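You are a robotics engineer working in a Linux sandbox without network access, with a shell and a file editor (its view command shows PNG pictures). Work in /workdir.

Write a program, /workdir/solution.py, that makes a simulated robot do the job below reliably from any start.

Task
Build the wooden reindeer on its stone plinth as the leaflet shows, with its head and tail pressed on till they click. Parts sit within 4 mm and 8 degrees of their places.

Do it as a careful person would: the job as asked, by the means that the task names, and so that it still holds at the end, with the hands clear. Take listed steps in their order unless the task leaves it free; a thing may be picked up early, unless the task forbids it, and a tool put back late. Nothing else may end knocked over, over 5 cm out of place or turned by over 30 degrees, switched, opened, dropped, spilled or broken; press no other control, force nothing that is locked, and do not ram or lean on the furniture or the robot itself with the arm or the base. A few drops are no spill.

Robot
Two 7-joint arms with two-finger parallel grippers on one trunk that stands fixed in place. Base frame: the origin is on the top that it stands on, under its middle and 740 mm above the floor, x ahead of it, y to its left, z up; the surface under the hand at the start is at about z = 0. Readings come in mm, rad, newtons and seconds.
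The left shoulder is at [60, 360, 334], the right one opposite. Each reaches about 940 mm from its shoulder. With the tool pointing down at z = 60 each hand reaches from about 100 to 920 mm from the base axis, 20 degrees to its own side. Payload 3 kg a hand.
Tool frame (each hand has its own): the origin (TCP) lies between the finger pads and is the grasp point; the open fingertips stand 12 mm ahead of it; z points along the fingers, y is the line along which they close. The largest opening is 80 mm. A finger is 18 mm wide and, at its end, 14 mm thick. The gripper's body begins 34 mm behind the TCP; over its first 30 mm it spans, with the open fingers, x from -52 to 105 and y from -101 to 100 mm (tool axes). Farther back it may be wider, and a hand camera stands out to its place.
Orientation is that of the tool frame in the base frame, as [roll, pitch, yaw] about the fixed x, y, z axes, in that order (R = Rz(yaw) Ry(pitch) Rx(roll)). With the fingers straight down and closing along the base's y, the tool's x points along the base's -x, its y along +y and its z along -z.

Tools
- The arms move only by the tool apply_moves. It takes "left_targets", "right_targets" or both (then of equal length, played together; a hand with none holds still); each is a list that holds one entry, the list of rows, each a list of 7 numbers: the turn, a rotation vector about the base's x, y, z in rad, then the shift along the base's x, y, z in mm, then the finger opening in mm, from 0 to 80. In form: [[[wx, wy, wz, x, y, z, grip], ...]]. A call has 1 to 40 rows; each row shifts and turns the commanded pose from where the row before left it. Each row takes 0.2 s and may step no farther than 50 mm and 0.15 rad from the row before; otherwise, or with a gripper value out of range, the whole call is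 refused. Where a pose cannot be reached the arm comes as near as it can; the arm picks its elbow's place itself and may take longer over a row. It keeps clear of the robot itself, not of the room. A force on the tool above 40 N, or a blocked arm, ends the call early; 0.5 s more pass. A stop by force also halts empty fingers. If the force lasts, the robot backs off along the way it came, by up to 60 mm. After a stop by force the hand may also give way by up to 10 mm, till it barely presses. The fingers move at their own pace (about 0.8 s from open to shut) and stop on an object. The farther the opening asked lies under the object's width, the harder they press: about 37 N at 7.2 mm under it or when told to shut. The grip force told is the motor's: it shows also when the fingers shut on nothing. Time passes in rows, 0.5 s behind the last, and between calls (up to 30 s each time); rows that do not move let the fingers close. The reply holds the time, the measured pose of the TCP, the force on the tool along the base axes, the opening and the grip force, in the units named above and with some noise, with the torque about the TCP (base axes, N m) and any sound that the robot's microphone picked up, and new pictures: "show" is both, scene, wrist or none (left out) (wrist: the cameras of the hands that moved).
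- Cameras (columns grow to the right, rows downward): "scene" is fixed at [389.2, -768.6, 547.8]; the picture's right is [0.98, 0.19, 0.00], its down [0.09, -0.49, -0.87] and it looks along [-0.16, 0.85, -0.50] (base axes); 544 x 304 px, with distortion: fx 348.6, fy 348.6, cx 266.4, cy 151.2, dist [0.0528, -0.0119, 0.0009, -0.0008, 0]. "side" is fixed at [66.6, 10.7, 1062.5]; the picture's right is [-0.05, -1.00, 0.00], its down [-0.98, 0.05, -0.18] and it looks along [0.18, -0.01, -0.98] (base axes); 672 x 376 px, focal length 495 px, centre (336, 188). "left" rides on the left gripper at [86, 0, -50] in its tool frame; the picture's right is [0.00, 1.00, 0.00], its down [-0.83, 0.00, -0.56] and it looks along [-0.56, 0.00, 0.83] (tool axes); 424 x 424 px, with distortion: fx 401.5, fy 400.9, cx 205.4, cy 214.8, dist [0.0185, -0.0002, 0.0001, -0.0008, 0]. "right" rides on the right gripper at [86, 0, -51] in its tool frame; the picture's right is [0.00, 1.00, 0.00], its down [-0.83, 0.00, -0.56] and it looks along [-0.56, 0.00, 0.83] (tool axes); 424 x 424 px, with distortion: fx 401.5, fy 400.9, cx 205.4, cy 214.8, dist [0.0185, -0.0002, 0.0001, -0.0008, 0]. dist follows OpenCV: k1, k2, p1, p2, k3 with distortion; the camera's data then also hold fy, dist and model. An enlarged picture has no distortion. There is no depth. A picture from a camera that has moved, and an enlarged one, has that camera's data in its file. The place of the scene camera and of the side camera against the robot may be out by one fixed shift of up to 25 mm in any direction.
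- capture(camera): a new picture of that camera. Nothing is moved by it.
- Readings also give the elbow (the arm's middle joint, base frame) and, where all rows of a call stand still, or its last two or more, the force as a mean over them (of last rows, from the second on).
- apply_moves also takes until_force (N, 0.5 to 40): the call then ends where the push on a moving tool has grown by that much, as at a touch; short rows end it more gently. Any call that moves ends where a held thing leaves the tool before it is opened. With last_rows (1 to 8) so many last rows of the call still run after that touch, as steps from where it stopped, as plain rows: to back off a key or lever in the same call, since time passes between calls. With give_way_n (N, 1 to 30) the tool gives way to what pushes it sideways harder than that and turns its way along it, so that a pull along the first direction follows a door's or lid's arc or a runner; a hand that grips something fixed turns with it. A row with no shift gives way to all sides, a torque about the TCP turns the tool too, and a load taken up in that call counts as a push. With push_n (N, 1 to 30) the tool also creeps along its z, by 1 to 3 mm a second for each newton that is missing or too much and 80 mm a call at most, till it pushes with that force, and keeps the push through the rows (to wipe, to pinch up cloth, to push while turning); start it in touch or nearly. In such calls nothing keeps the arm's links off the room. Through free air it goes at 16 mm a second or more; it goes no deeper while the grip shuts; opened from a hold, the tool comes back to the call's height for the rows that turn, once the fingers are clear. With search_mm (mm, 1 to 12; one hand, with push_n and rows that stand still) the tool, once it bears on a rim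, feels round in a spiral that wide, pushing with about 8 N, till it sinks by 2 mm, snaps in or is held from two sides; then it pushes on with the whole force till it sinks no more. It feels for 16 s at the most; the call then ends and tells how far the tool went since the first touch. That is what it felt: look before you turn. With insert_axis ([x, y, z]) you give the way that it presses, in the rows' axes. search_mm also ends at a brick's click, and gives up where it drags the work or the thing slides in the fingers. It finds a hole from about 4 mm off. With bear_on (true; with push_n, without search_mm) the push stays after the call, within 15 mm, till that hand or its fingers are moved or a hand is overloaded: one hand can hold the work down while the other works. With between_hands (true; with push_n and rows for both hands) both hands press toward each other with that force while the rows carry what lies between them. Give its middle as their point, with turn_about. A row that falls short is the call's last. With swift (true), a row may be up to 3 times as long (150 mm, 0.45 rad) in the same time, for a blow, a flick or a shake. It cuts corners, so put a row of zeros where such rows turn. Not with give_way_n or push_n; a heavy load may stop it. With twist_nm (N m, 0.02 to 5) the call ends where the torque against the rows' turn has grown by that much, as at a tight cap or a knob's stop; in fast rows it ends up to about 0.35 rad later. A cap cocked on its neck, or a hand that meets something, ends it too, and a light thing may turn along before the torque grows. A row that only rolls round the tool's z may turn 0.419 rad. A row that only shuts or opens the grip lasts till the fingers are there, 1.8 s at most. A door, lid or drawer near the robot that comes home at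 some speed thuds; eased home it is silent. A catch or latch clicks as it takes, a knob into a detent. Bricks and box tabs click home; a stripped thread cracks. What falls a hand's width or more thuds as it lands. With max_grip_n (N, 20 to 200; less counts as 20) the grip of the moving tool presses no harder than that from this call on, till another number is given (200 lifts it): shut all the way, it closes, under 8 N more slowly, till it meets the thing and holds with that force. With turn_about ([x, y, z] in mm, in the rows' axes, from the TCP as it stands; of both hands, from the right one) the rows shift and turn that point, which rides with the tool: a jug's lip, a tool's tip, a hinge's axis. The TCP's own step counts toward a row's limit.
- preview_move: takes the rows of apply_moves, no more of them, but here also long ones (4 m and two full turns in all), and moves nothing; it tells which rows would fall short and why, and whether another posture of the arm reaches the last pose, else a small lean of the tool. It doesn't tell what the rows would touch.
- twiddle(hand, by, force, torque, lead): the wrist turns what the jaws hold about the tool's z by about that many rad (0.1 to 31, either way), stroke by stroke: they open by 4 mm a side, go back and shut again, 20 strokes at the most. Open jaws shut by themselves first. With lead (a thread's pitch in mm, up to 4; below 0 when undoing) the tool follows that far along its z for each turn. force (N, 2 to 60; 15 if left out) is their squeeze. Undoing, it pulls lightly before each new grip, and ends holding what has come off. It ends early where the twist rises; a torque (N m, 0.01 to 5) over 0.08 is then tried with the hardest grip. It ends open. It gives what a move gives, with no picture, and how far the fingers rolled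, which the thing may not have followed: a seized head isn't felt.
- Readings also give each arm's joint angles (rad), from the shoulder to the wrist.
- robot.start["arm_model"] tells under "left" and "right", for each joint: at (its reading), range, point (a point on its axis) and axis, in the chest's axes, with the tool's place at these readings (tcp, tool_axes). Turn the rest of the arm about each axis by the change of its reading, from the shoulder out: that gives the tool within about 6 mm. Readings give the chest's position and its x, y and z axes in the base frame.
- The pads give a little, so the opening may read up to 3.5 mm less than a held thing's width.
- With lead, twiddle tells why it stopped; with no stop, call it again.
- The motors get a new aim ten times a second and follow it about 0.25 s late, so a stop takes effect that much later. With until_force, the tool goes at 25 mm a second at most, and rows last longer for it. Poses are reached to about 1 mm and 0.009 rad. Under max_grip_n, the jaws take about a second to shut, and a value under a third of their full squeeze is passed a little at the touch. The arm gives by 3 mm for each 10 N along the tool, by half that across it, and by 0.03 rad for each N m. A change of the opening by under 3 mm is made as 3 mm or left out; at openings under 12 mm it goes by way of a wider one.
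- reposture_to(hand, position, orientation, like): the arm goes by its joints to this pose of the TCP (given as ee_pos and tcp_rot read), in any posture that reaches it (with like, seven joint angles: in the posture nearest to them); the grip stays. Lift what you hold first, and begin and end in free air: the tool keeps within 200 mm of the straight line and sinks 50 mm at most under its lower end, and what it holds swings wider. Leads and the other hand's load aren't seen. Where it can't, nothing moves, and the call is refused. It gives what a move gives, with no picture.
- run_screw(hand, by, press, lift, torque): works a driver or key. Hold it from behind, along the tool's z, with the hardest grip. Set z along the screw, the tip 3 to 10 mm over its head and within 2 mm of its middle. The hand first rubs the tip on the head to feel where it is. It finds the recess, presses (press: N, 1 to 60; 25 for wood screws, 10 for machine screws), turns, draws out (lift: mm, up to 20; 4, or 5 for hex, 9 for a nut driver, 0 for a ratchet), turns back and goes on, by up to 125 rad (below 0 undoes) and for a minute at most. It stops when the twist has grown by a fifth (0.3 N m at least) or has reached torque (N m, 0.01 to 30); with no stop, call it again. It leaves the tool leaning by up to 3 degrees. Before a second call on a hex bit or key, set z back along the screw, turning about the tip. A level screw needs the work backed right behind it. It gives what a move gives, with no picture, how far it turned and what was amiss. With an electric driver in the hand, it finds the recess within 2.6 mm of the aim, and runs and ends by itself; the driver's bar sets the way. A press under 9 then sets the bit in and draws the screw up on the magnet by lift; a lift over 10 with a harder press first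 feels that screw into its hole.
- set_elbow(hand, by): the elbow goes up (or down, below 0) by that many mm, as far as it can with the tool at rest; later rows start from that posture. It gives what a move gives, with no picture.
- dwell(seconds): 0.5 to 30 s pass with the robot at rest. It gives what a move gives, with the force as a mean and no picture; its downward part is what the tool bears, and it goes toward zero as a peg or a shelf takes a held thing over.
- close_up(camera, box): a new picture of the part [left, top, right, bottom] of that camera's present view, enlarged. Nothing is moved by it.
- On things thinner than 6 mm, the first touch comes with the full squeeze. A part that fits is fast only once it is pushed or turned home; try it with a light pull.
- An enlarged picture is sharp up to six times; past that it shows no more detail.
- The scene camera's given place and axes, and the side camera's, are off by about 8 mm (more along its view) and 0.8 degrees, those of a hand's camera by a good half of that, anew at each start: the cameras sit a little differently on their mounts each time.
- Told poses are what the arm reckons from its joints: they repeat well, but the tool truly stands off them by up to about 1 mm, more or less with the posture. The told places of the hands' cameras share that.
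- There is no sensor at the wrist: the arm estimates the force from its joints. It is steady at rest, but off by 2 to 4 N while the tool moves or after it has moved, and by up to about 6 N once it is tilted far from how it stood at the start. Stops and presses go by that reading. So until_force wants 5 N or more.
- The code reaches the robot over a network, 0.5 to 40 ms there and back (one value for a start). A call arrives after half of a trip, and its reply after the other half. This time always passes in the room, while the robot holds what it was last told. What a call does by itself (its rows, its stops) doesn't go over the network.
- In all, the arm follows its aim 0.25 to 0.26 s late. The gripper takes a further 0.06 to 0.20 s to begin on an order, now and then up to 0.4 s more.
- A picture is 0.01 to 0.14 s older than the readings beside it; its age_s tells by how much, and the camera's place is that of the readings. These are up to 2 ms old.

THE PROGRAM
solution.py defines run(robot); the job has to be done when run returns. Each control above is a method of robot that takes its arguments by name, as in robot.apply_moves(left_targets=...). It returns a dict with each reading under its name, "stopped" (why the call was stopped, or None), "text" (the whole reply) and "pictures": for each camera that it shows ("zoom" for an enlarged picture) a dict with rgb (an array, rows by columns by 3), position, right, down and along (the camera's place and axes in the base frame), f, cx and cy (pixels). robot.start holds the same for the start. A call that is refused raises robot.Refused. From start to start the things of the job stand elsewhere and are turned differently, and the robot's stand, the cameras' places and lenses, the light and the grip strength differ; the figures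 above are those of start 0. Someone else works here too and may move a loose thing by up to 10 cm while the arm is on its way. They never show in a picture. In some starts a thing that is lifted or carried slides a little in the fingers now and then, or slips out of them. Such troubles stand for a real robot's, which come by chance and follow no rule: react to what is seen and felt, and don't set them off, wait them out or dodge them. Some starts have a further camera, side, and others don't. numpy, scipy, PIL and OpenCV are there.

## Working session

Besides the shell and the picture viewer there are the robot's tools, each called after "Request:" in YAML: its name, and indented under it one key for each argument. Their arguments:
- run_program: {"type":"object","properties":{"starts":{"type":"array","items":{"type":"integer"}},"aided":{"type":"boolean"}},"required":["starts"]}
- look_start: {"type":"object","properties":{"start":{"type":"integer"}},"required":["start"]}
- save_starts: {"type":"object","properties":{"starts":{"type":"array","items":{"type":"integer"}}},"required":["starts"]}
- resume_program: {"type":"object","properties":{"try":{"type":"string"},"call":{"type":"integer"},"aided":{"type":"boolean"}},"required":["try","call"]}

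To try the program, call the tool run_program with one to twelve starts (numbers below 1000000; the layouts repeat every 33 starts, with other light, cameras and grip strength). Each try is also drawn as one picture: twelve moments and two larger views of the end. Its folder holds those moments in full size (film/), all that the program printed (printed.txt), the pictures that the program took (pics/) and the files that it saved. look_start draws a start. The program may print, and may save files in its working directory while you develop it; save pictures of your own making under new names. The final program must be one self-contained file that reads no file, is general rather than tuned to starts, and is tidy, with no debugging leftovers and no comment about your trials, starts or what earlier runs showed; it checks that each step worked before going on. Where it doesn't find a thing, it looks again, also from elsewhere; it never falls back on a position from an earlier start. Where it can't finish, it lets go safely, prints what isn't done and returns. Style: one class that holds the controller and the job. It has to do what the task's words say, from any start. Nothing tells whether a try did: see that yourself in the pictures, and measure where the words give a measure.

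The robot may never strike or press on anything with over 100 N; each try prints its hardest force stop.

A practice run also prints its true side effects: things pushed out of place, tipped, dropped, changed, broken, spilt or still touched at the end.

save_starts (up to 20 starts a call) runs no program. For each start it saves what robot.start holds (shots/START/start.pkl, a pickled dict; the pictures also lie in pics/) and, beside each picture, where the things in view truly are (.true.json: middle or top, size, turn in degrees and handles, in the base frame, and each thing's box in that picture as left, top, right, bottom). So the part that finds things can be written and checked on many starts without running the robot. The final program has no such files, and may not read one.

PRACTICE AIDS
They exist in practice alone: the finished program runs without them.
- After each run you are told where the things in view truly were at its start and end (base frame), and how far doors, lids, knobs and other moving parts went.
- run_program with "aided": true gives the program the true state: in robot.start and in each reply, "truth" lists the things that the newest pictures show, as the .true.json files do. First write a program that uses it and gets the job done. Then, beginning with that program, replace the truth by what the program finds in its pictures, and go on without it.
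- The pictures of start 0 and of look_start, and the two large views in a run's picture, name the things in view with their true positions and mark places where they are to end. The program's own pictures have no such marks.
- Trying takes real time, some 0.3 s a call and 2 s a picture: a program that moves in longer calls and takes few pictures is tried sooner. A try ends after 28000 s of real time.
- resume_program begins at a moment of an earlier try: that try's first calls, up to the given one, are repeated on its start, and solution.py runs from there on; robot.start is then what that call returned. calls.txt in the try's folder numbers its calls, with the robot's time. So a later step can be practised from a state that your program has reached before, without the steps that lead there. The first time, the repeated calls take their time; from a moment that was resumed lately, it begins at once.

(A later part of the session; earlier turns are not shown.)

```bash
cd /workdir; cat dev/a_geom.py dev/consts.py; cat dev/c_motion.py
```

```text
import contextlib
import copy
import functools
import itertools
from types import SimpleNamespace as Record

import cv2
import numpy as np
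from scipy.linalg import block_diag
from scipy.ndimage import maximum_filter
from scipy.spatial import ConvexHull
from scipy.spatial.transform import Rotation

X, Y, Z = np.eye(3)
HANDS = ("left", "right")
OTHER = {"left": "right", "right": "left"}


# ---------------------------------------------------------------- geometry

def unit(v):
    v = np.asarray(v, float)
    return v / np.maximum(np.linalg.norm(v, axis=-1, keepdims=True), 1e-12)


def spin(vector):
    """Rotation matrices of rotation vectors."""
    return Rotation.from_rotvec(vector).as_matrix()


def spin_of(matrix):
    """Rotation vectors of rotation matrices."""
    return Rotation.from_matrix(matrix).as_rotvec()


def turn(axis, degrees):
    return spin(np.multiply.outer(np.radians(degrees), axis))


def swing(a, b):
    """The shortest rotation that takes direction a to direction b."""
    return Rotation.align_vectors([b], [a])[0].as_matrix()


def angle(a, b):
    """Degrees between directions."""
    return np.degrees(np.arccos(np.clip((unit(a) * unit(b)).sum(-1), -1, 1)))


def frame(position=(0, 0, 0), axes=np.eye(3)):
    """4 x 4 poses from positions and rotation matrices."""
    position, axes = np.asarray(position, float), np.asarray(axes, float)
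    pose = np.zeros(np.broadcast_shapes(position.shape[:-1], axes.shape[:-2]) + (4, 4))
    pose[..., :3, :3], pose[..., :3, 3], pose[..., 3, 3] = axes, position, 1
    return pose


def inverse(pose):
    axes = np.swapaxes(pose[..., :3, :3], -1, -2)
    return frame(-(axes @ pose[..., :3, 3:])[..., 0], axes)


def carry(pose, points):
    """Points of a frame, given in the frame that its pose is given in."""
    points = np.asarray(points, float)
    if points.ndim == 1:
        return pose[..., :3, :3] @ points + pose[..., :3, 3]
    return points @ np.swapaxes(pose[..., :3, :3], -1, -2) + pose[..., None, :3, 3]


def shifted(pose, shift):
    return frame(shift) @ pose


def nudged(pose, twist, pivot):
    """A pose turned by twist[:3] about a pivot and shifted by twist[3:]."""
    axes = spin(twist[:3])
    return frame(pivot + twist[3:] - axes @ pivot, axes) @ pose


def twist_between(a, b, point=(0, 0, 0)):
    """Turn from pose a to pose b, and the shift of a point that rides with them."""
    return np.r_[spin_of(b[:3, :3] @ a[:3, :3].T), carry(b, point) - carry(a, point)]


def box_distance(points, pose, half):
    """Signed distance of points from a box."""
    d = np.abs((points - pose[:3, 3]) @ pose[:3, :3]) - half
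    return np.sqrt((np.maximum(d, 0) ** 2).sum(-1)) + np.minimum(d.max(-1), 0)


# ---------------------------------------------------------------- shapes

CORNERS = np.array(list(itertools.product((-1, 1), repeat=3)), float)


def solid(points, tone, pose=np.eye(4), paint=False):
    """A convex piece: its planes, its box, and samples along its edges."""
    local = np.asarray(points, float)
    points = carry(pose, local)
    hull = ConvexHull(points)
    samples = []
    for face, (corners, neighbours) in enumerate(zip(hull.simplices, hull.neighbors)):
        for k, other in enumerate(neighbours):
            n1, n2 = hull.equations[face, :3], hull.equations[other, :3]
            if other > face and n1 @ n2 < 0.99999:
                a, b = points[np.delete(corners, k)]
                length = np.linalg.norm(b - a)
                count = int(np.ceil(length / (1.5 + length / 60)))
                samples += [np.r_[a + (b - a) * (i + 0.5) / count, (b - a) / length, n1, n2, length / count]
                            for i in range(count)]
    low, high = local.min(0), local.max(0)
    return Record(points=points[hull.vertices], tone=tone, paint=paint, edges=np.array(samples),
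                  planes=np.unique(hull.equations.round(6), axis=0),
                  box=(pose @ frame((low + high) / 2), (high - low) / 2))


def block(size, centre, tone, radius=0.0, axes=np.eye(3)):
    """A box, with rounded edges if a radius is given."""
    steps = np.radians(np.linspace(0, 90, 4 if radius > 2 else 3))
    octant = np.array([[np.cos(a) * np.cos(b), np.sin(a) * np.cos(b), np.sin(b)] for a in steps for b in steps])
    points = (CORNERS[:, None] * (np.array(size) / 2 - radius + radius * octant)).reshape(-1, 3)
    return solid(np.unique(points.round(6), axis=0), tone, frame(centre, axes))


def turned(profile, foot, tone, axes=np.eye(3), squash=1.0, paint=False):
    """A body of revolution about its z from (radius, height) pairs."""
    around = np.radians(np.arange(0, 360, 18))
    points = [[squash * r * np.cos(a), r * np.sin(a), z] for r, z in profile for a in around]
    return solid(points, tone, frame(foot, axes), paint)


def ball(radius, centre, tone):
    return block([2 * radius] * 3, centre, tone, radius)


def disc(radius, centre, tone, axes=np.eye(3)):
    """A round mark or hole on a face."""
    return turned([(radius, -0.05), (radius, 0.05)], centre, tone, axes, paint=True)


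def square(side, centre):
    """A square hole in a level face."""
    return solid(CORNERS * [side / 2, side / 2, 0.05], "hole", frame(centre), paint=True)


def tine(a, b, width, thickness):
    """A flat branch between two points of the y-z plane."""
    a, b = np.r_[0, a], np.r_[0, b]
    return block([thickness, width, np.linalg.norm(b - a)], (a + b) / 2, "white", 1.0, swing(Z, b - a))


def shape(solids, boxes=None):
    """The model of a thing, joined from convex pieces."""
    bulk = [s for s in solids if not s.paint]
    edges, tones = [], []
    for s in solids:
        keep = np.ones(len(s.edges), bool)
        for other in bulk:
            if other is not s:
                depth = (s.edges[:, :3] @ other.planes[:, :3].T + other.planes[:, 3]).max(1)
                keep &= depth > (0.2 if other.tone == s.tone else -0.2)
        edges.append(s.edges[keep])
        tones += [s.tone] * keep.sum()
    edges, points = np.vstack(edges), np.vstack([s.points for s in bulk])
    centre = (points.min(0) + points.max(0)) / 2
    skin = edges[np.unique((edges[:, :3] // 5), axis=0, return_index=True)[1], :3]
    return Record(solids=solids, skin=skin, corners=points[ConvexHull(points).vertices], centre=centre,
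                  radius=np.linalg.norm(points - centre, axis=1).max(),
                  planes=np.vstack([s.planes for s in bulk]),
                  starts=np.cumsum([0] + [len(s.planes) for s in bulk[:-1]]),
                  boxes=boxes or [s.box for s in bulk],
                  points=edges[:, :3], tangents=edges[:, 3:6], faces=edges[:, 6:12].reshape(-1, 2, 3),
                  lengths=edges[:, 12], tones=np.array(tones))


def chords(model, points, rays, margin=0.0):
    """Where lines enter and leave each convex piece of a model that is swollen by a margin, in lengths of their rays."""
    slope = rays @ model.planes[:, :3].T + 1e-9
    cut = (margin - points @ model.planes[:, :3].T - model.planes[:, 3]) / slope
    return (np.maximum.reduceat(np.where(slope < 0, cut, -np.inf), model.starts, axis=1),
            np.minimum.reduceat(np.where(slope > 0, cut, np.inf), model.starts, axis=1))


def hidden(points, eye, model, pose, margin):
    """Which points a thing, swollen by a margin, hides from an eye."""
    back = inverse(pose)
    points, eye = carry(back, points), carry(back, eye)
    rays = eye - points
    along = np.clip(((model.centre - points) * rays).sum(1) / (rays * rays).sum(1), 0, 1)
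    near = np.linalg.norm(points + along[:, None] * rays - model.centre, axis=1) < model.radius + margin + 1
    result = np.zeros(len(points), bool)
    if near.any():
        enter, leave = chords(model, points[near], rays[near], margin)
        result[near] = (np.maximum(enter, 0) < np.minimum(leave, 1)).any(1)
    return result




# ---------------------------------------------------------------- the kit

PLINTH_TOP, BOARD_TOP = 22.0, 18.0
FLOORS = (0, BOARD_TOP)
ORDER = ("leg", "leg", "body", "collar", "head", "antler", "antler", "tail")
MODELS = {"plinth": plinth_shape(), "board": board_shape(), "sheet": sheet_shape(), "leg": leg_shape(), "body": body_shape(),
          "collar": collar_shape(), "head": head_shape(), "antler": antler_shape(), "tail": tail_shape()}
ROUND, HALF_ROUND = range(0, 360, 15), range(0, 180, 15)
SAME, FLIPPED, SPUN = (frame(axes=turn(Z, yaws)) for yaws in ([0], [0, 180], ROUND))

# tone: the material that gives it away.        twins: its symmetries.
# rests: (what points down, how deep it sticks in a board, yaws).
# lays: the sides on which it may be laid down, the handiest first.
# holds: (point, closing axis, width, how far the pads may sit off the point, cost).
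# parent, seats: where it belongs.              tips: its points that meet the parent first.
# depth: how far it slides home from there.     clicks: whether it has to be pressed till it clicks.
PARTS = {
    "leg": Record(
        tone="wood", twins=FLIPPED, rests=[(-Z, 14, HALF_ROUND), (X, 0, ROUND), (Y, 0, ROUND)],
        lays=[X], holds=[((0, 0, 58), X, 16, 7, 0), ((0, 0, 48), Y, 44, 9, 0.8), ((0, 0, 22), Y, 43, 9, 1.5)],
        parent="plinth", seats=frame([[-40, 0, 0], [40, 0, 0]]), tips=[(0, -15, -14), (0, 15, -14)], depth=14, clicks=False),
    "body": Record(
        tone="wood", twins=SAME, rests=[(-Z, 0, ROUND), (Y, 0, ROUND), (-Y, 0, ROUND), ((-0.4, 0, 0.9), 0, ROUND)],
        lays=[-Z, Y, -Y], holds=[((-3, 0, 22), Y, 42, 9, 0), ((-3, 0, 20), Z, 40, 9, 1), ((43, 0, 57), X, 20, 5, 3)],
        parent="plinth", seats=frame([0, 0, 70]) @ FLIPPED, tips=[(-40, 0, 0), (40, 0, 0)], depth=14, clicks=False),
    "collar": Record(
        tone="red", twins=np.vstack([SPUN, frame(axes=turn(X, 180)) @ SPUN]),
        rests=[(-Z, 0, [0]), ((0.4, 0, -0.9), 0, ROUND), ((1, 0, -1), 0, ROUND), (X, 0, HALF_ROUND)],
        lays=[-Z, X], holds=[((0, 0, 0), Y, 36, 7, 0), ((-9, 0, 0), Z, 12, 7, 2)],
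        parent="body", seats=frame([[43, 0, 46]]), tips=[(0, 0, -6)], depth=43, clicks=False),
    "head": Record(
        tone="wood", twins=SAME,
        rests=[(-Z, 0, ROUND), (Z, 0, ROUND), (-X, 0, ROUND), ((0, 0.9, -0.45), 0, ROUND), ((0, -0.9, -0.45), 0, ROUND)],
        lays=[-Z, -X, Z], holds=[((2, 0, 15), Y, 34, 9, 0), ((3, 0, 16), Z, 32, 7, 1), ((16.5, 0, 17.3), X, 69, 4, 1.5)],
        parent="body", seats=frame([[43, 0, 72]]), tips=[(0, 0, 0)], depth=11, clicks=True),
    "antler": Record(
        tone="white", twins=SAME, rests=[(-Z, 12, ROUND), (X, 0, ROUND), (-X, 0, ROUND)],
        lays=[X, -X], holds=[((0, 17, 39), X, 6, 6, 0), ((0, 8, 22), (0, 0.826, -0.564), 5.2, 9, 2)],
        parent="head", seats=frame([[-2, 8.5, 32], [-2, -8.5, 32]]) @ FLIPPED, tips=[(0, 0, -12)], depth=12, clicks=False),
    "tail": Record(
        tone="white", twins=SPUN, rests=[(-Z, 12, [0]), (X, 0, ROUND)],
        lays=[X], holds=[((0, 0, 11.5), Y, 17, 6, 0), ((0, 0, 8), Z, 40, 6, 2)],
        parent="body", seats=frame([[-48, 0, 40]]), tips=[(0, 0, -12)], depth=12, clicks=True)}

# Any way up, for a part that has fallen and leans on something.
TUMBLED = [(down, 0, ROUND) for down in itertools.product(range(-2, 3), repeat=3) if np.abs(down).max() == 2]

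# How far a fit may move a thing: three turns (rad) and three shifts (mm).
LOOSE = (0.15, 0.15, 0.3, 10, 10, 6)
LEVEL = (0.002, 0.002, 0.1, 15, 15, 0.3)
KNOWN = (0.02, 0.02, 0.04, 3, 3, 0.7)
RESTING = (0.03, 0.03, 0.1, 4, 4, 0.15)
TRIM = (0.001, 0.001, 0.008, 2, 2, 0.15)
SEATED = (0.05, 0.05, 0.1, 2, 2, 3)
HELD = (0.015, 0.12, 0.015, 4, 1, 4)
FIRM = (0.005, 0.02, 0.005, 0.5, 0.3, 0.5)
# The same for a built part against the others, for all of them together, for a view, and for a camera on its hand.
PLAY = (0.01, 0.01, 0.02, 0.6, 0.6, 0.5)
SWAY = (0.003, 0.003, 0.01, 1.5, 1.5, 0.8)
VIEW_SLACK = (0.002, 0.002, 0.002, 0.8, 0.8, 0.8)
MOUNT_SLACK = (0.012, 0.012, 0.012, 8, 8, 8)

# How a part may have turned and slid between the pads, along the tool's axes.
SLIPS = [(0, tilt, 0, x, 0, z) for tilt in (0, -0.12, 0.12, -0.35, 0.35, -0.6, 0.6) for x in (0, -5, 5) for z in (0, -5, 5, 10, 15)]

# Ways to slant a downward tool about its level closing axis.
SLANTS = np.arange(-60, 61, 15)

BLUSH = np.array([0.83, -0.55])
APPROACH, LIFT, ABOVE_PARTS = 45.0, 60.0, 112.0
ATTEMPTS = 24

class ReindeerBuilder:
    """Drives the two arms and builds the reindeer with them."""

    def __init__(self, robot):
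        self.robot = robot
        self.state = start = robot.start
        self.random = np.random.default_rng(0)
        chest = frame(start["chest position"], np.array(start["chest axes"]).T)
        self.arms = {hand: arm_model(start["arm_model"][hand], chest) for hand in HANDS}
        self.aim = {hand: self.tool(hand) for hand in HANDS}
        self.opening = {hand: float(min(80, start[hand + "_finger_gap"])) for hand in HANDS}
        self.lens = start["pictures"]["left"]
        self.told_mount = {hand: inverse(self.tool(hand)) @ make_view(start["pictures"][hand], hand).told for hand in HANDS}
        self.mounts = {hand: np.eye(4) for hand in HANDS}
        self.load = {hand: None for hand in HANDS}
        self.tints, self.bounds, self.sheet = {}, None, None
        self.boards, self.loose, self.built = [], [], []
        self.offset = np.eye(4)  # from where the parent of the part in work belongs to where it was last seen
        self.decoys, self.misses = [], []  # finds that were not there, and tool poses that didn't work
        self.clicked = self.bumped = False

    # ------------------------------------------------------------ readings and plain moves

    def tool(self, hand):
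        return frame(self.state[hand + "_ee_pos"], Rotation.from_euler("xyz", self.state[hand + "_tcp_rot"]).as_matrix())

    def joints(self, hand):
        return np.array(self.state[hand + "_joint angles"])

    def gap(self, hand):
        return self.state[hand + "_finger_gap"]

    def force(self, hand):
        return np.array(self.state[hand + "_contact_force"])

    def holding(self, hand):
        """Whether the fingers press on something."""
        return self.state[hand + "_grip_force"] > 5 and self.gap(hand) > 2

    def rows(self, hand, goal, step):
        twist = twist_between(self.aim[hand], goal)
        count = max(1, int(np.ceil(max(np.linalg.norm(twist[3:]) / step, np.linalg.norm(twist[:3]) / (0.004 * step)))))
        return [[*map(float, twist / min(count, 36)), self.opening[hand]]] * min(count, 36)

    def move(self, hand, goal, step=20.0, still=0, **options):
        """Go straight to a pose, then rest for some rows. False if the move was stopped."""
        start = self.aim[hand]
        rows = self.rows(hand, goal, step) + [[0, 0, 0, 0, 0, 0, self.opening[hand]]] * still
        self.state = self.robot.apply_moves(**{hand + "_targets": [rows]}, **options)
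        self.clicked |= any(sound in str(self.state.get("heard")) for sound in ("snap", "click"))
        self.aim[hand] = goal
        if self.state["stopped"] or np.linalg.norm(self.force(hand)) < 5 < np.linalg.norm(twist_between(goal, self.tool(hand))[3:]):
< truncated lines 325-355 >
...p) for box in boxes_of(thing, swell)]
        return result

    def feet(self, leave=0.0):
        """The columns of both arms, as far round them as the arms' controller keeps clear, less some leave."""
        return [(frame(arm.points[0] * [1, 1, 0] + centre), np.array(half), swell - leave) for arm in self.arms.values()
                for centre, half, swell in (([0, 0, 120], [0, 0, 80], 101.5), ([-80, 0, 45], [0, 0, 0], 104))]

    def robot_obstacles(self, hand, other_joints=None):
        """Both arms' feet and the other arm with its load, as obstacles."""
        other = OTHER[hand]
        tool, centres, radii = link_balls(self.arms[other], np.atleast_2d(
            self.joints(other) if other_joints is None else other_joints))
        result = [(frame(c), np.zeros(3), r + 20) for row in centres for c, r in zip(row, radii)] + self.feet()
        if self.load[other]:
            load = self.load[other]
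            result += [(at @ load.grip @ pose, half, 0.0) for at in tool for pose, half in load.thing.model.boxes]
        return result

    def hand_room(self, hand, tools, obstacles, cap=40.0):
        """Free space round the gripper at each of these poses."""
        return np.minimum(finger_room(tools, self.gap(hand), obstacles, cap), palm_room(tools, obstacles, cap))

    def arm_room(self, hand, joints, obstacles):
        """Free space round the links from the elbow to the wrist in each posture, and between them and the shoulder."""
        _, centres, radii = link_balls(self.arms[hand], joints)
        links = slice(5, -len(BULK_BALLS))
        own = np.linalg.norm(centres[:, 9:, None] - centres[:, None, :5], axis=3) - radii[9:, None] - radii[:5] - 4
        bent = np.linalg.norm(centres[:, -len(BULK_BALLS):, None] - centres[:, None, 7:11], axis=3) \
            - radii[-len(BULK_BALLS):, None] - radii[7:11] + 8
        return np.minimum.reduce([distance(centres[:, links], radii[links] + 6, obstacles), own.min((1, 2)), bent.min((1, 2))])

    def room_for(self, hand, joints, obstacles):
        """For each posture: the free space round the hand with what it holds, that round the arm, and their least height."""
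        tools, centres, radii = link_balls(self.arms[hand], joints)
        room, height = self.hand_room(hand, tools, obstacles), (centres[..., 2] - radii).min(1)
        if self.load[hand]:
            points = carry(tools @ self.load[hand].grip, self.load[hand].thing.model.skin)
            room, height = np.minimum(room, distance(points, 3.0, obstacles)), np.minimum(height, points[..., 2].min(1))
        return np.c_[room, self.arm_room(hand, joints, obstacles), height]

    def postures(self, hand, poses, obstacles, seeds, hint=REST_POSTURE):
        """For each sequence of tool poses, the best postures that run through it, and their cost."""
        arm, (count, length) = self.arms[hand], poses.shape[:2]
        starts = REST_POSTURE + self.random.normal(size=(count, seeds, 7)) * [0.6, 0.4, 0.6, 0.3, 1.1, 0.6, 1.4]
        starts[:, 0], starts[:, 1] = self.joints(hand), hint
        poses, joints = np.repeat(poses, seeds, 0), np.zeros((count * seeds, length, 7))
        live, previous = np.arange(count * seeds), starts.reshape(-1, 7)
        cost = np.zeros(count * seeds)
        for k in range(length):
            if len(live):
                joints[live, k], good = solve(arm, poses[live, k], previous, 10 if k else 30)
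                room = self.arm_room(hand, joints[live, k], obstacles)
                good &= (room > 0) & ((np.abs(joints[live, k] - previous).max(1) < 0.5) | (k == 0))
                edge = np.minimum(joints[live, k] - arm.low, arm.high - joints[live, k])
                cost[live] = np.maximum(cost[live], (((joints[live, k] - REST_POSTURE) * [.4, .6, .6, .2, .45, .3, .15]) ** 2).sum(1)
                                        + 1.5 * (1 - room / 40) ** 2 + 20 * (np.maximum(0, 0.35 - edge) ** 2).sum(1))
                cost[live[~good]] = np.inf
                live, previous = live[good], joints[live[good], k]
        cost = cost.reshape(count, seeds)
        best = cost.argmin(1)
        return joints.reshape(count, seeds, length, 7)[np.arange(count), best], cost.min(1)

    # ------------------------------------------------------------ travel

    def passable(self, hand, ends, obstacles, wanted):
        """A test of straight joint moves: do they keep the wanted room and height, or what the ends allow near those?"""
        need = np.maximum(self.room_for(hand, ends, obstacles) - [1.5, 1.5, 4], -10)

        def marks(joints):
            return carry(forward(self.arms[hand], joints)[0], HAND_MARKS)

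        def least(joints):
            moved_by = np.linalg.norm(marks(joints)[:, None] - marks(ends), axis=3).max(2)
            turned_by = np.abs(joints[:, None] - ends).max(2)
            growth = np.stack([(moved_by - 25) / 12, 25 * (turned_by - 0.1), 200 * (turned_by - 0.1)], -1)
            return np.minimum(wanted, (need + np.maximum(0, growth)).min(1))

        def free(a, b):
            result, counts = np.ones(len(a), bool), (np.abs(b - a).max(1) / 0.3).astype(int) + 1
            owner = np.repeat(np.arange(len(a)), counts)
            steps = (b - a)[owner] / counts[owner, None]
            joints = a[owner] + np.concatenate([np.arange(count) + 0.5 for count in counts])[:, None] * steps
            for ample in (np.inf, 36, -np.inf):  # the steps get finer wherever the hand has less room than this
                room = self.room_for(hand, joints, obstacles)
                result[owner[(room < least(joints)).any(1)]] = False
                again = result[owner] & (room[:, 0] < ample)
                if not again.any():
                    break
                owner, joints, steps = (np.repeat(array[again], 5, 0) for array in (owner, joints, steps / 5))
                joints += np.resize(np.arange(-2, 3), len(owner))[:, None] * steps
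            return result
        return free

    def route(self, hand, goal, obstacles, wanted, rounds):
        """Postures that lead to the goal by straight joint moves, found by growing paths from both ends; or None."""
        arm, ends = self.arms[hand], np.array([self.joints(hand), goal])
        free, tools = self.passable(hand, ends, obstacles, wanted), forward(arm, ends)[0]
        trees = [[[end]] for end in ends]
        for spread in np.linspace(0.15, 0.9, rounds):
            first, last = (np.array([path[-1] for path in tree]) for tree in trees)
            behind, ahead = (np.array([path_length(path) for path in tree]) for tree in trees)
            gaps = np.linalg.norm(first[:, None] - last, axis=2)
            order = np.argsort(behind[:, None] + 1.5 * gaps + ahead, axis=None)[:1000]
            order = order[np.sort(self.random.permutation(len(order))[:200])]
            for i, j in (np.unravel_index(order[k:k + 40], gaps.shape) for k in range(0, len(order), 40)):
                for k in np.flatnonzero(free(first[i], last[j])):
                    return shortcut(np.array(trees[0][i[k]] + trees[1][j[k]][::-1]), free)
            lifts = self.random.normal(size=(2, 20, 3)) * 200 * spread + [0, 0, 110]
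            raised = solve(arm, (frame(lifts) @ tools[:, None]).reshape(-1, 4, 4), np.repeat(ends, 20, 0))[0]
            mixed = self.random.dirichlet([0.6] * 3, 50) @ np.vstack([ends, PARKED]) + self.random.normal(size=(50, 7)) * spread
            vias = np.clip(np.vstack([raised, mixed]), arm.low + 0.2, arm.high - 0.2)
            for tree, nodes in zip(trees, (first, last)):
                near = np.tile(np.linalg.norm(vias[:, None] - nodes, axis=2).argmin(1), 2)
                steps = np.vstack([vias, 0.35 * vias + 0.65 * nodes[near[:len(vias)]]])
                tree += [tree[near[k]] + [steps[k]] for k in np.flatnonzero(free(nodes[near], steps))]
        return None

    def reposture(self, hand, joints, pose=None):
        """Go straight to a posture; pose is the tool's exact goal. False if it doesn't get there."""
        pose = forward(self.arms[hand], joints[None])[0][0] if pose is None else pose
        try:
            self.state = self.robot.reposture_to(hand=hand, position=pose[:3, 3].tolist(), like=joints.tolist(),
                                                 orientation=Rotation.from_matrix(pose[:3, :3]).as_euler("xyz").tolist())
        except self.robot.Refused:
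            return False
        arrived = not self.state["stopped"] and np.linalg.norm(twist_between(pose, self.tool(hand))[3:]) < 4
        self.aim[hand] = pose if arrived else self.tool(hand)
        return arrived

    def travel(self, hand, joints, pose=None):
        """Go through free space to a posture, if possible above all loose parts. False if it can't."""
        obstacles = self.obstacles() + self.robot_obstacles(hand)
        path = self.route(hand, joints, obstacles, (22, 22, ABOVE_PARTS), 4) or self.route(hand, joints, obstacles, (14, 14, 0), 7)
        if path is None:
            return False
        stops = [stop for a, b in zip(path, path[1:])
                 for stop in np.linspace(a, b, int((np.abs(b - a) / [1, 1, 1, 1, 1.3, 1.3, 2.5]).max()) + 2)[1:]]
        for before, stop in zip(path[:1] + stops, stops):
            if not self.reposture(hand, stop, pose if stop is stops[-1] else None):
                if self.state["stopped"] and "left the tool" not in self.state["stopped"]:
                    self.reposture(hand, before)
                    raise InterruptedError(f"the {hand} arm met something on its way")
                return False
        return True

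    def park(self, hand):
        return np.abs(self.joints(hand) - PARKED).max() < 0.2 or self.travel(hand, PARKED)

    def make_way(self, hand):
        """Park the other arm; if this one is in its way, park this one first."""
        if not self.park(OTHER[hand]) and self.park(hand):
            self.park(OTHER[hand])

    # ------------------------------------------------------------ looking

    def camera(self, hand, tool=None):
        return (self.tool(hand) if tool is None else tool) @ self.told_mount[hand] @ self.mounts[hand]

    def snap(self, hand, target=None, size=0):
        """A picture from a hand's camera, enlarged so as to span a size (mm) round a target."""
        height, width = self.lens["rgb"].shape[:2]
        half, middle = min(height, width) / 2, np.array([width, height]) / 2
        if target is not None:
            local = carry(inverse(self.camera(hand)), target)
            scale = self.lens["f"] / max(local[2], 30)
            half = np.clip(scale * size / 2, half / 4, half)
            middle = np.clip(local[:2] * scale + [self.lens["cx"], self.lens["cy"]], half, 2 * middle - half)
        corner = np.floor(middle - half).astype(int)
        box = [*corner.tolist(), *(corner + int(2 * half)).tolist()]
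        view = make_view(self.robot.close_up(camera=hand, box=box)["pictures"]["zoom"], hand)
        view.pose = view.told @ self.mounts[hand]
        view.blinds = [(hand_shape(round(self.gap(h)), h != hand), self.tool(h), 1.2 if h == hand else 2.0) for h in HANDS]
        return view

    def view_poses(self, hand, target, directions, ranges, rolls):
        """Tool poses whose camera looks at a target from directions, distances and rolls; with the direction of each."""
        toward = -unit(directions)
        right = unit(np.cross(Z + 1e-3 * X, -toward))
        axes = np.stack([right, np.cross(toward, right), toward], -1)
        cameras = (frame(target, axes)[:, None, None] @ frame(-np.outer(ranges, Z))[:, None] @ frame(axes=turn(Z, rolls)))
        return cameras.reshape(-1, 4, 4) @ inverse(self.camera(hand, np.eye(4))), np.repeat(
            np.arange(len(toward)), len(ranges) * len(rolls))

    def go_to_best(self, hand, tools, costs, obstacles=None, sink=0):
        """Travel to the cheapest of these tool poses that the arm can reach, and sink from by so much. False if none."""
        obstacles, loaded = obstacles or self.obstacles() + self.robot_obstacles(hand), self.holding(hand)
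        room = self.hand_room(hand, tools, obstacles)
        costs = np.where(room > (4 if sink else 14), costs + (1 - room / 40), np.inf)
        order, failed = np.argsort(costs)[:min(np.isfinite(costs).sum(), 800)], []
        for chunk in (order[k:k + 160] for k in range(0, len(order), 160)):
            joints, cost = self.postures(hand, shifted(tools[chunk, None], -np.outer(np.unique([0, sink]), Z)), obstacles, 5)
            good = np.isfinite(cost)
            chunk, joints, cost = chunk[good], joints[good, 0], cost[good] + costs[chunk[good]]
            if good.any():
                change = joints - self.joints(hand)
                way = self.joints(hand) + np.linspace(0.15, 0.85, 6)[:, None, None] * change
                clash = np.maximum(0, -self.room_for(hand, way.reshape(-1, 7), obstacles)[:, :2].min(1)).reshape(6, -1).mean(0)
                cost += 0.3 * np.abs(change).max(1) + clash / 12
            for _ in range(min(3, good.sum())):
                k = np.argmin(cost + sum(8 * np.exp(-((joints - other)[:, :4] ** 2).sum(1)) for other in failed))
                if self.travel(hand, joints[k], tools[chunk[k]]):
                    return True
                failed.append(joints[k])
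                if len(failed) == 7 or loaded != self.holding(hand):
                    return False
        return False

    def look(self, hand, points, elevation, ranges, earlier=(), blinds=(), obstacles=None, axis=None):
        """Bring a hand's camera to where it sees points from about an elevation.

        It looks past the blinds, from aside of earlier views and, if an axis is given, partly along that.
        """
        points = np.atleast_2d(points)
        target = points.mean(0)
        heights, bearings = np.radians([(h, b) for h in (12, 22, 34, 48, 62, 76, 89.9) if abs(h - elevation) < 42
                                        for b in range(0, 360, 20 if h < 70 else 45 if h < 80 else 360)]).T
        directions = np.c_[np.cos(heights) * np.cos(bearings), np.cos(heights) * np.sin(bearings), np.sin(heights)]
        costs = ((np.degrees(heights) - elevation) / 22) ** 2
        for view in earlier:
            costs += 5 * (1 - np.linalg.norm(np.cross(directions, unit(view.pose[:3, 3] - target)), axis=1))
        if axis is not None:
            costs += 6 * np.maximum(0, 0.65 - np.abs(directions @ axis))
        for k, direction in enumerate(directions if blinds else ()):
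            eye = target + ranges[0] * direction
            costs[k] += 6 * np.any([hidden(points, eye, *blind) for blind in blinds], 0).mean()
        tools, index = self.view_poses(hand, target, directions, ranges, np.arange(0, 360, 40))
        far = np.linalg.norm(self.camera(hand, tools)[:, :3, 3] - target, axis=1) - ranges[0]
        return self.go_to_best(hand, tools, costs[index] + np.abs(far) / 120, obstacles)
```

```bash
cd /workdir; sed -n 50,86p dev/c_motion.py; cat dev/a2_parts.py
```

```text
        self.state = self.robot.apply_moves(**{hand + "_targets": [rows]}, **options)
        self.clicked |= any(sound in str(self.state.get("heard")) for sound in ("snap", "click"))
        self.aim[hand] = goal
        if self.state["stopped"] or np.linalg.norm(self.force(hand)) < 5 < np.linalg.norm(twist_between(goal, self.tool(hand))[3:]):
            twist, got = twist_between(start, goal), self.tool(hand)[:3, 3] - start[:3, 3]
            share = got @ twist[3:] / max(twist[3:] @ twist[3:], 1e-6)
            on_line = nudged(start, np.clip(share, 0, 1) * twist, start[:3, 3])
            off = np.linalg.norm(on_line[:3, 3] - self.tool(hand)[:3, 3])
            self.aim[hand] = on_line if off < 2.5 else self.tool(hand)
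            return False
        return True

    def jaws(self, hand, opening):
        self.opening[hand] = float(np.clip(opening, 0, 80))
        self.move(hand, self.aim[hand])

    def in_reach(self, hand, *goals):
        """Whether the arm's own controller can follow straight lines through these poses."""
        rows = [[*map(float, twist_between(a, b) / 4), self.opening[hand]]
                for a, b in zip((self.aim[hand],) + goals, goals) for _ in range(4)]
        return "fall short" not in self.robot.preview_move(**{hand + "_targets": [rows]})["text"]

    # ------------------------------------------------------------ free space

    def obstacles(self, *skip):
        """The table, the walls, the camera post, and all things but those to be skipped."""
        room = self.bounds or Record(far=650, left=545, right=-900)
        result = [slab([-900, -1500, -500], [1500, 1500, 0]), slab([room.far - 8, -1500, 0], [1500, 1500, 1500]),
                  slab([-900, room.left - 8, 0], [1500, 1500, 1500]), slab([-900, -1500, 0], [1500, room.right - 60, 160]),
                  slab([-70, -50, 0], [50, 50, 60]), slab([-90, -30, 50], [90, 30, 115]),
                  slab([-200, -25, 0], [15, 25, 1500]), slab([-250, -150, 780], [120, 150, 1500])]
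        if self.bounds is None:
            return result + [slab([0, -900, 0], [900, 900, 130]), slab([500, -900, 0], [900, 900, 270])]
        for things, swell in (([self.sheet], 3), (self.boards + self.built, 0), (self.loose, 2)):
            result += [box for thing in things if not any(thing is other for other in skip) for box in boxes_of(thing, swell)]
        return result


def plinth_shape():
    top = [[sx * x, sy * y] for sx in (-1, 1) for sy in (-1, 1) for x, y in ((100, 45), (85, 60))]
    return shape([solid([[*p, z] for p in top for z in (-22, 0)], "stone")]
                 + [disc(4.2, [x, y, 0], "hole") for x in (-40, 40) for y in (-15, 15)])


def leg_shape():
    tenon = [[sx * a, sy * a, z] for sx in (-1, 1) for sy in (-1, 1) for a, z in ((5, 70), (5, 82.5), (3.5, 84))]
    solids = [block([16, 40, 18], [0, 0, 61], "wood", 2), solid(tenon, "pale")]
    for y in (-15, 15):
        solids += [turned([(6.8, 0), (5.5, 9)], [0, y, 0], "dark"),
                   turned([(5.5, 9), (7.1, 54)], [0, y, 0], "wood"),
                   turned([(2.7, -14), (3.7, -13), (3.7, 0)], [0, y, 0], "pale")]
    return shape(solids)


def body_shape():
    return shape([block([128, 42, 40], [0, 0, 20], "wood", 8),
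                  turned([(10.5, 38), (9.5, 72)], [43, 0, 0], "wood"),
                  turned([(4, 72), (4, 82), (3, 83)], [43, 0, 0], "pale"),
                  disc(3.8, [-48, 0, 40], "hole"), square(11, [-40, 0, 0]), square(11, [40, 0, 0])]
                 + [disc(3, [x, y, 40.1], "white") for x, y in ((-34, -6), (-28, 8), (-16, -7), (-4, 7), (8, -6))])


def collar_shape():
    wall = ((17.3, -6), (17.3, 6), (12.3, 6), (11.1, 4.8), (11.1, -4.8), (12.3, -6))
    return shape([solid([[r * np.cos(a), r * np.sin(a), z] for a in np.radians([start, start + 18]) for r, z in wall], "red")
                  for start in range(0, 360, 18)], boxes=[(np.eye(4), np.array([17.0, 17.0, 6.0]))])


def head_shape():
    solids = [block([36, 34, 32], [0, 0, 16], "wood", 3.4),
              turned([(13.3, 17), (9, 42.2), (5.8, 46)], [0, 0, 14.5], "wood", turn(Y, 90)),
              ball(5, [46, 0, 17.3], "dark"), disc(4.3, [0, 0, 0], "hole")]
    for side in (-1, 1):
        solids += [square(6.6, [-2, side * 8.5, 32]), disc(2.1, [9, side * 17.1, 22], "dark", turn(X, 90))]
        solids += [turned(profile, [-13, side * 16, 24], "ear", turn(X, -side * 65), 0.4)
                   for profile in ([(1.9, 0), (5.1, 7), (3.4, 11.4)], [(3.4, 11.4), (0.8, 18.2)])]
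    return shape(solids)


def antler_shape():
    return shape([block([6.2, 6.2, 13], [0, 0, -5.5], "white", 0.8), block([8, 9, 12], [0, 0, 6], "white", 1.2),
                  tine((-0.2, 10), (16.4, 34.3), 5.2, 6), tine((15.7, 31), (20.4, 65.2), 4.8, 6),
                  tine((15.4, 31.2), (39.6, 44), 4.6, 6), tine((17.5, 46.3), (4, 59.2), 4.8, 6)])


def tail_shape():
    return shape([turned([(6, 0), (8.5, 7), (8, 16), (2, 28)], [0, 0, 0], "white"),
                  turned([(2.5, -12), (3.5, -11), (3.5, 0)], [0, 0, 0], "pale")])


def board_shape():
    return shape([block([270, 280, 18], [0, 0, -9], "board")])


def sheet_shape():
    """The leaflet, which stands like a tent; the origin is the middle of its front foot."""
    side = ((0, 0), (90, 265), (135, 265), (195, 0))
    return shape([solid([[x, y, z] for y in (-210, 210) for x, z in side], "paper")],
                 boxes=[(frame(axes=turn(Y, 19)) @ frame([60, 0, 140]), np.array([66, 216, 146])),
                        (frame([145, 0, 135]), np.array([55, 216, 135]))])


@functools.lru_cache(None)
def hand_shape(gap, camera):
    """The gripper in its tool frame, with or without its camera."""
    solids = [solid([[sx * x, sy * 102, z] for sx in (-1, 1) for sy in (-1, 1) for x, z in ((19, -34), (31, -112))], "hand"),
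              block([24, 30, 32], [-41, 0, -66], "hand")]
    solids += [block([26, 26, 26], [93, 0, -67], "hand", 0, turn(Y, -34))] * camera
    pad = [(9, -6.5), (9, 9), (6, 12.3)]
    shank = [(9, 8, -6.5), (9, 15, -6.5), (10.5, 11, -34), (10.5, 26.5, -34), (10.5, 26.5, -22)]
    for side in (-1, 1):
        solids += [solid([[sx * x, side * (gap / 2 + y), z] for sx in (-1, 1) for x, z in pad for y in (0, 14.5)], "hand"),
                   solid([[sx * x, side * (gap / 2 + y), z] for sx in (-1, 1) for x, y, z in shank], "hand")]
    return shape(solids)


def finger_points(gap):
    """Points on both fingers in the tool frame, at one opening or at each of many."""
    finger = [(x, y, z) for x in (-9, -3, 3, 9) for y in (0, 7, 14.5) for z in (-6, 1.5, 9) if y != 7 or abs(x) == 9]
    finger += [(x, y, 12.3) for x in (-6, 0, 6) for y in (0, 7, 14.5)]
    finger += [(x, y, z) for x in (-10.5, 0, 10.5) for y, z in ((11, -15), (21, -15), (11, -26), (26.5, -24))]
    points = finger + np.multiply.outer(gap / 2, Y[None])
    return np.concatenate([points * [1, -1, 1], points], -2)


# ---------------------------------------------------------------- arms

REST_POSTURE = np.array([0, -0.1, 0, 2.3, 0, 0.8, -0.6])
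PARKED = np.array([0, -0.6, 0, 2.1, 0, 1.4, 0])
JOINT_MARGINS = np.array([0.12] * 6 + [0.24])
# Balls (x, y, z, radius) that fill the gripper's body and the wrist, in the tool frame.
PALM_BALLS = np.array([(x, y, -39, 5) for x in (-14, 0, 14) for y in np.linspace(-96, 96, 17)]
                      + [(0, y, -53, 19.5) for y in np.linspace(-83, 83, 13)]
                      + [(0, y, -86, 31) for y in np.linspace(-72, 72, 7)]
                      + [(*([93, 0, -67] + turn(Y, -34) @ corner * 6.5), 8.5) for corner in CORNERS]
                      + [(-41, 0, -66, 23), (70, 0, -82, 9), (50, 0, -90, 9)], float)
WRIST_BALLS = np.array([(0, 0, -250, 50), (0, 0, -207, 56), (0, 0, -165, 50), (0, 0, -130, 46), (0, 64, -134, 29)], float)
BULK_BALLS = np.array([(0, y, -70, 38) for y in (-68, -34, 0, 34, 68)]
                      + [(93, 0, -67, 23), (-41, 0, -66, 23), (0, 45, -8, 25), (0, -45, -8, 25), (0, 0, -8, 25)], float)
HAND_MARKS = np.array([(0, 0, 12), (0, 100, -40), (0, -100, -40), (93, 0, -67)], float)


def arm_model(told, chest):
    """Joint axes and ranges of an arm, in the base frame."""
    axes = unit(np.array(told["axis"]) @ chest[:3, :3].T)
    u, _, v = np.linalg.svd(np.array(told["tool_axes"]).T)
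    low, high = np.array(told["range"]).T
    return Record(at=np.array(told["at"]), low=low, high=high, points=carry(chest, told["point"]), axes=axes,
                  cross=np.cross(np.eye(3), axes[:, None]), tool=chest @ frame(told["tcp"], u @ v))


def forward(arm, joints):
    """Tool poses, joint points and joint axes of many postures."""
    count = len(joints)
    axes, shift = np.tile(np.eye(3), (count, 1, 1)), np.zeros((count, 3))
    points, directions = np.empty((2, count, 7, 3))
    sine, versine = np.sin(joints - arm.at), 1 - np.cos(joints - arm.at)
    for i, cross in enumerate(arm.cross):
        points[:, i], directions[:, i] = axes @ arm.points[i] + shift, axes @ arm.axes[i]
        axes = axes @ (np.eye(3) + sine[:, i, None, None] * cross + versine[:, i, None, None] * (cross @ cross))
        shift = points[:, i] - axes @ arm.points[i]
    return frame(shift, axes) @ arm.tool, points, directions


def solve(arm, goals, joints, rounds=30):
    """Postures near the given ones that reach the goal poses, and which of them do."""
    low, high = arm.low + JOINT_MARGINS, arm.high - JOINT_MARGINS
    joints, miss = np.clip(joints, low, high), np.full(len(joints), np.inf)
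    live = np.arange(len(joints))
    for _ in range(rounds):
        tool, points, directions = forward(arm, joints[live])
        error = np.hstack([(goals[live, :3, 3] - tool[:, :3, 3]) / 300,
                           spin_of(goals[live, :3, :3] @ tool[:, :3, :3].transpose(0, 2, 1))])
        miss[live] = np.linalg.norm(error, axis=1)
        busy = miss[live] > 5e-4
        if not busy.any():
            break
        jacobian = np.concatenate([np.cross(directions, tool[:, None, :3, 3] - points) / 300, directions], 2)[busy]
        live, error = live[busy], error[busy]
        error *= np.minimum(1, 0.7 / miss[live])[:, None]
        for _ in range(2):
            step = (jacobian @ np.linalg.solve(jacobian.transpose(0, 2, 1) @ jacobian + 2e-3 * np.eye(6), error[..., None]))[..., 0]
            jacobian = jacobian * ~((joints[live] <= low) & (step < 0) | (joints[live] >= high) & (step > 0))[..., None]
        joints[live] = np.clip(joints[live] + step, low, high)
    return joints, miss < 2e-3


def link_balls(arm, joints):
    """Tool poses, and the arm as balls from the shoulder to the fingers: centres and radii."""
    tool, points, axes = forward(arm, joints)
    shoulder, upper, elbow, wrist = (points[:, i] for i in (1, 2, 3, 4))
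    forearm = axes[:, 4] * np.sign(((wrist - elbow) * axes[:, 4]).sum(1))[:, None]
    balls = [(shoulder + 68 * axes[:, 1], 64), (shoulder - 68 * axes[:, 1], 64), (shoulder, 66),
             (0.7 * shoulder + 0.3 * upper, 62), (0.35 * shoulder + 0.65 * upper, 62),
             (elbow + 52 * axes[:, 3], 60), (elbow - 52 * axes[:, 3], 60), (wrist - 310 * forearm, 62),
             (wrist - 230 * forearm, 60), (wrist - 120 * forearm + 45 * axes[:, 5], 55),
             (wrist - 120 * forearm - 45 * axes[:, 5], 55), (wrist + 68 * axes[:, 5], 56),
             (wrist - 68 * axes[:, 5], 56), (wrist, 58)]
    on_tool = np.vstack([WRIST_BALLS, BULK_BALLS])
    centres = np.concatenate([np.stack([c for c, _ in balls], 1), carry(tool, on_tool[:, :3])], 1)
    return tool, centres, np.r_[[r for _, r in balls], on_tool[:, 3]]


def distance(centres, radii, obstacles, cap=40.0):
    """For each set of balls, its least distance (up to cap) from obstacles: boxes swollen by a radius."""
    result = np.full(len(centres), float(cap))
    middle = centres.mean(1)
    reach = (np.linalg.norm(centres - middle[:, None], axis=2) + radii).max(1)
    for pose, half, swell in obstacles:
        near = box_distance(middle, pose, half) - reach - swell < result
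        if near.any():
            result[near] = np.minimum(result[near], (box_distance(centres[near], pose, half) - radii).min(1) - swell)
    return result


def slab(low, high):
    """An upright obstacle between two corners."""
    return frame(np.add(low, high) / 2), np.subtract(high, low) / 2, 0.0


def path_length(path):
    return np.linalg.norm(np.diff(path, axis=0), axis=1).sum()


def shortcut(path, free):
    """A path without the stops that free straight moves can skip."""
    kept = [0]
    while kept[-1] < len(path) - 1:
        ahead = path[kept[-1] + 1:]
        kept.append(kept[-1] + 1 + max(np.flatnonzero(free(np.broadcast_to(path[kept[-1]], ahead.shape), ahead)), default=0))
    return list(path[kept])


def finger_room(tools, gap, obstacles, cap=40.0):
    return distance(carry(tools, finger_points(gap)), 0.0, obstacles, cap)


def palm_room(tools, obstacles, cap=40.0):
    return distance(carry(tools, PALM_BALLS[:, :3]), PALM_BALLS[:, 3], obstacles, cap)


def backed(tools, length):
    """Tool poses drawn back along the fingers."""
    return tools @ frame([0, 0, -length])


def boxes_of(thing, swell=0.0):
    return [(thing.pose @ pose, half, swell) for pose, half in thing.model.boxes]
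```

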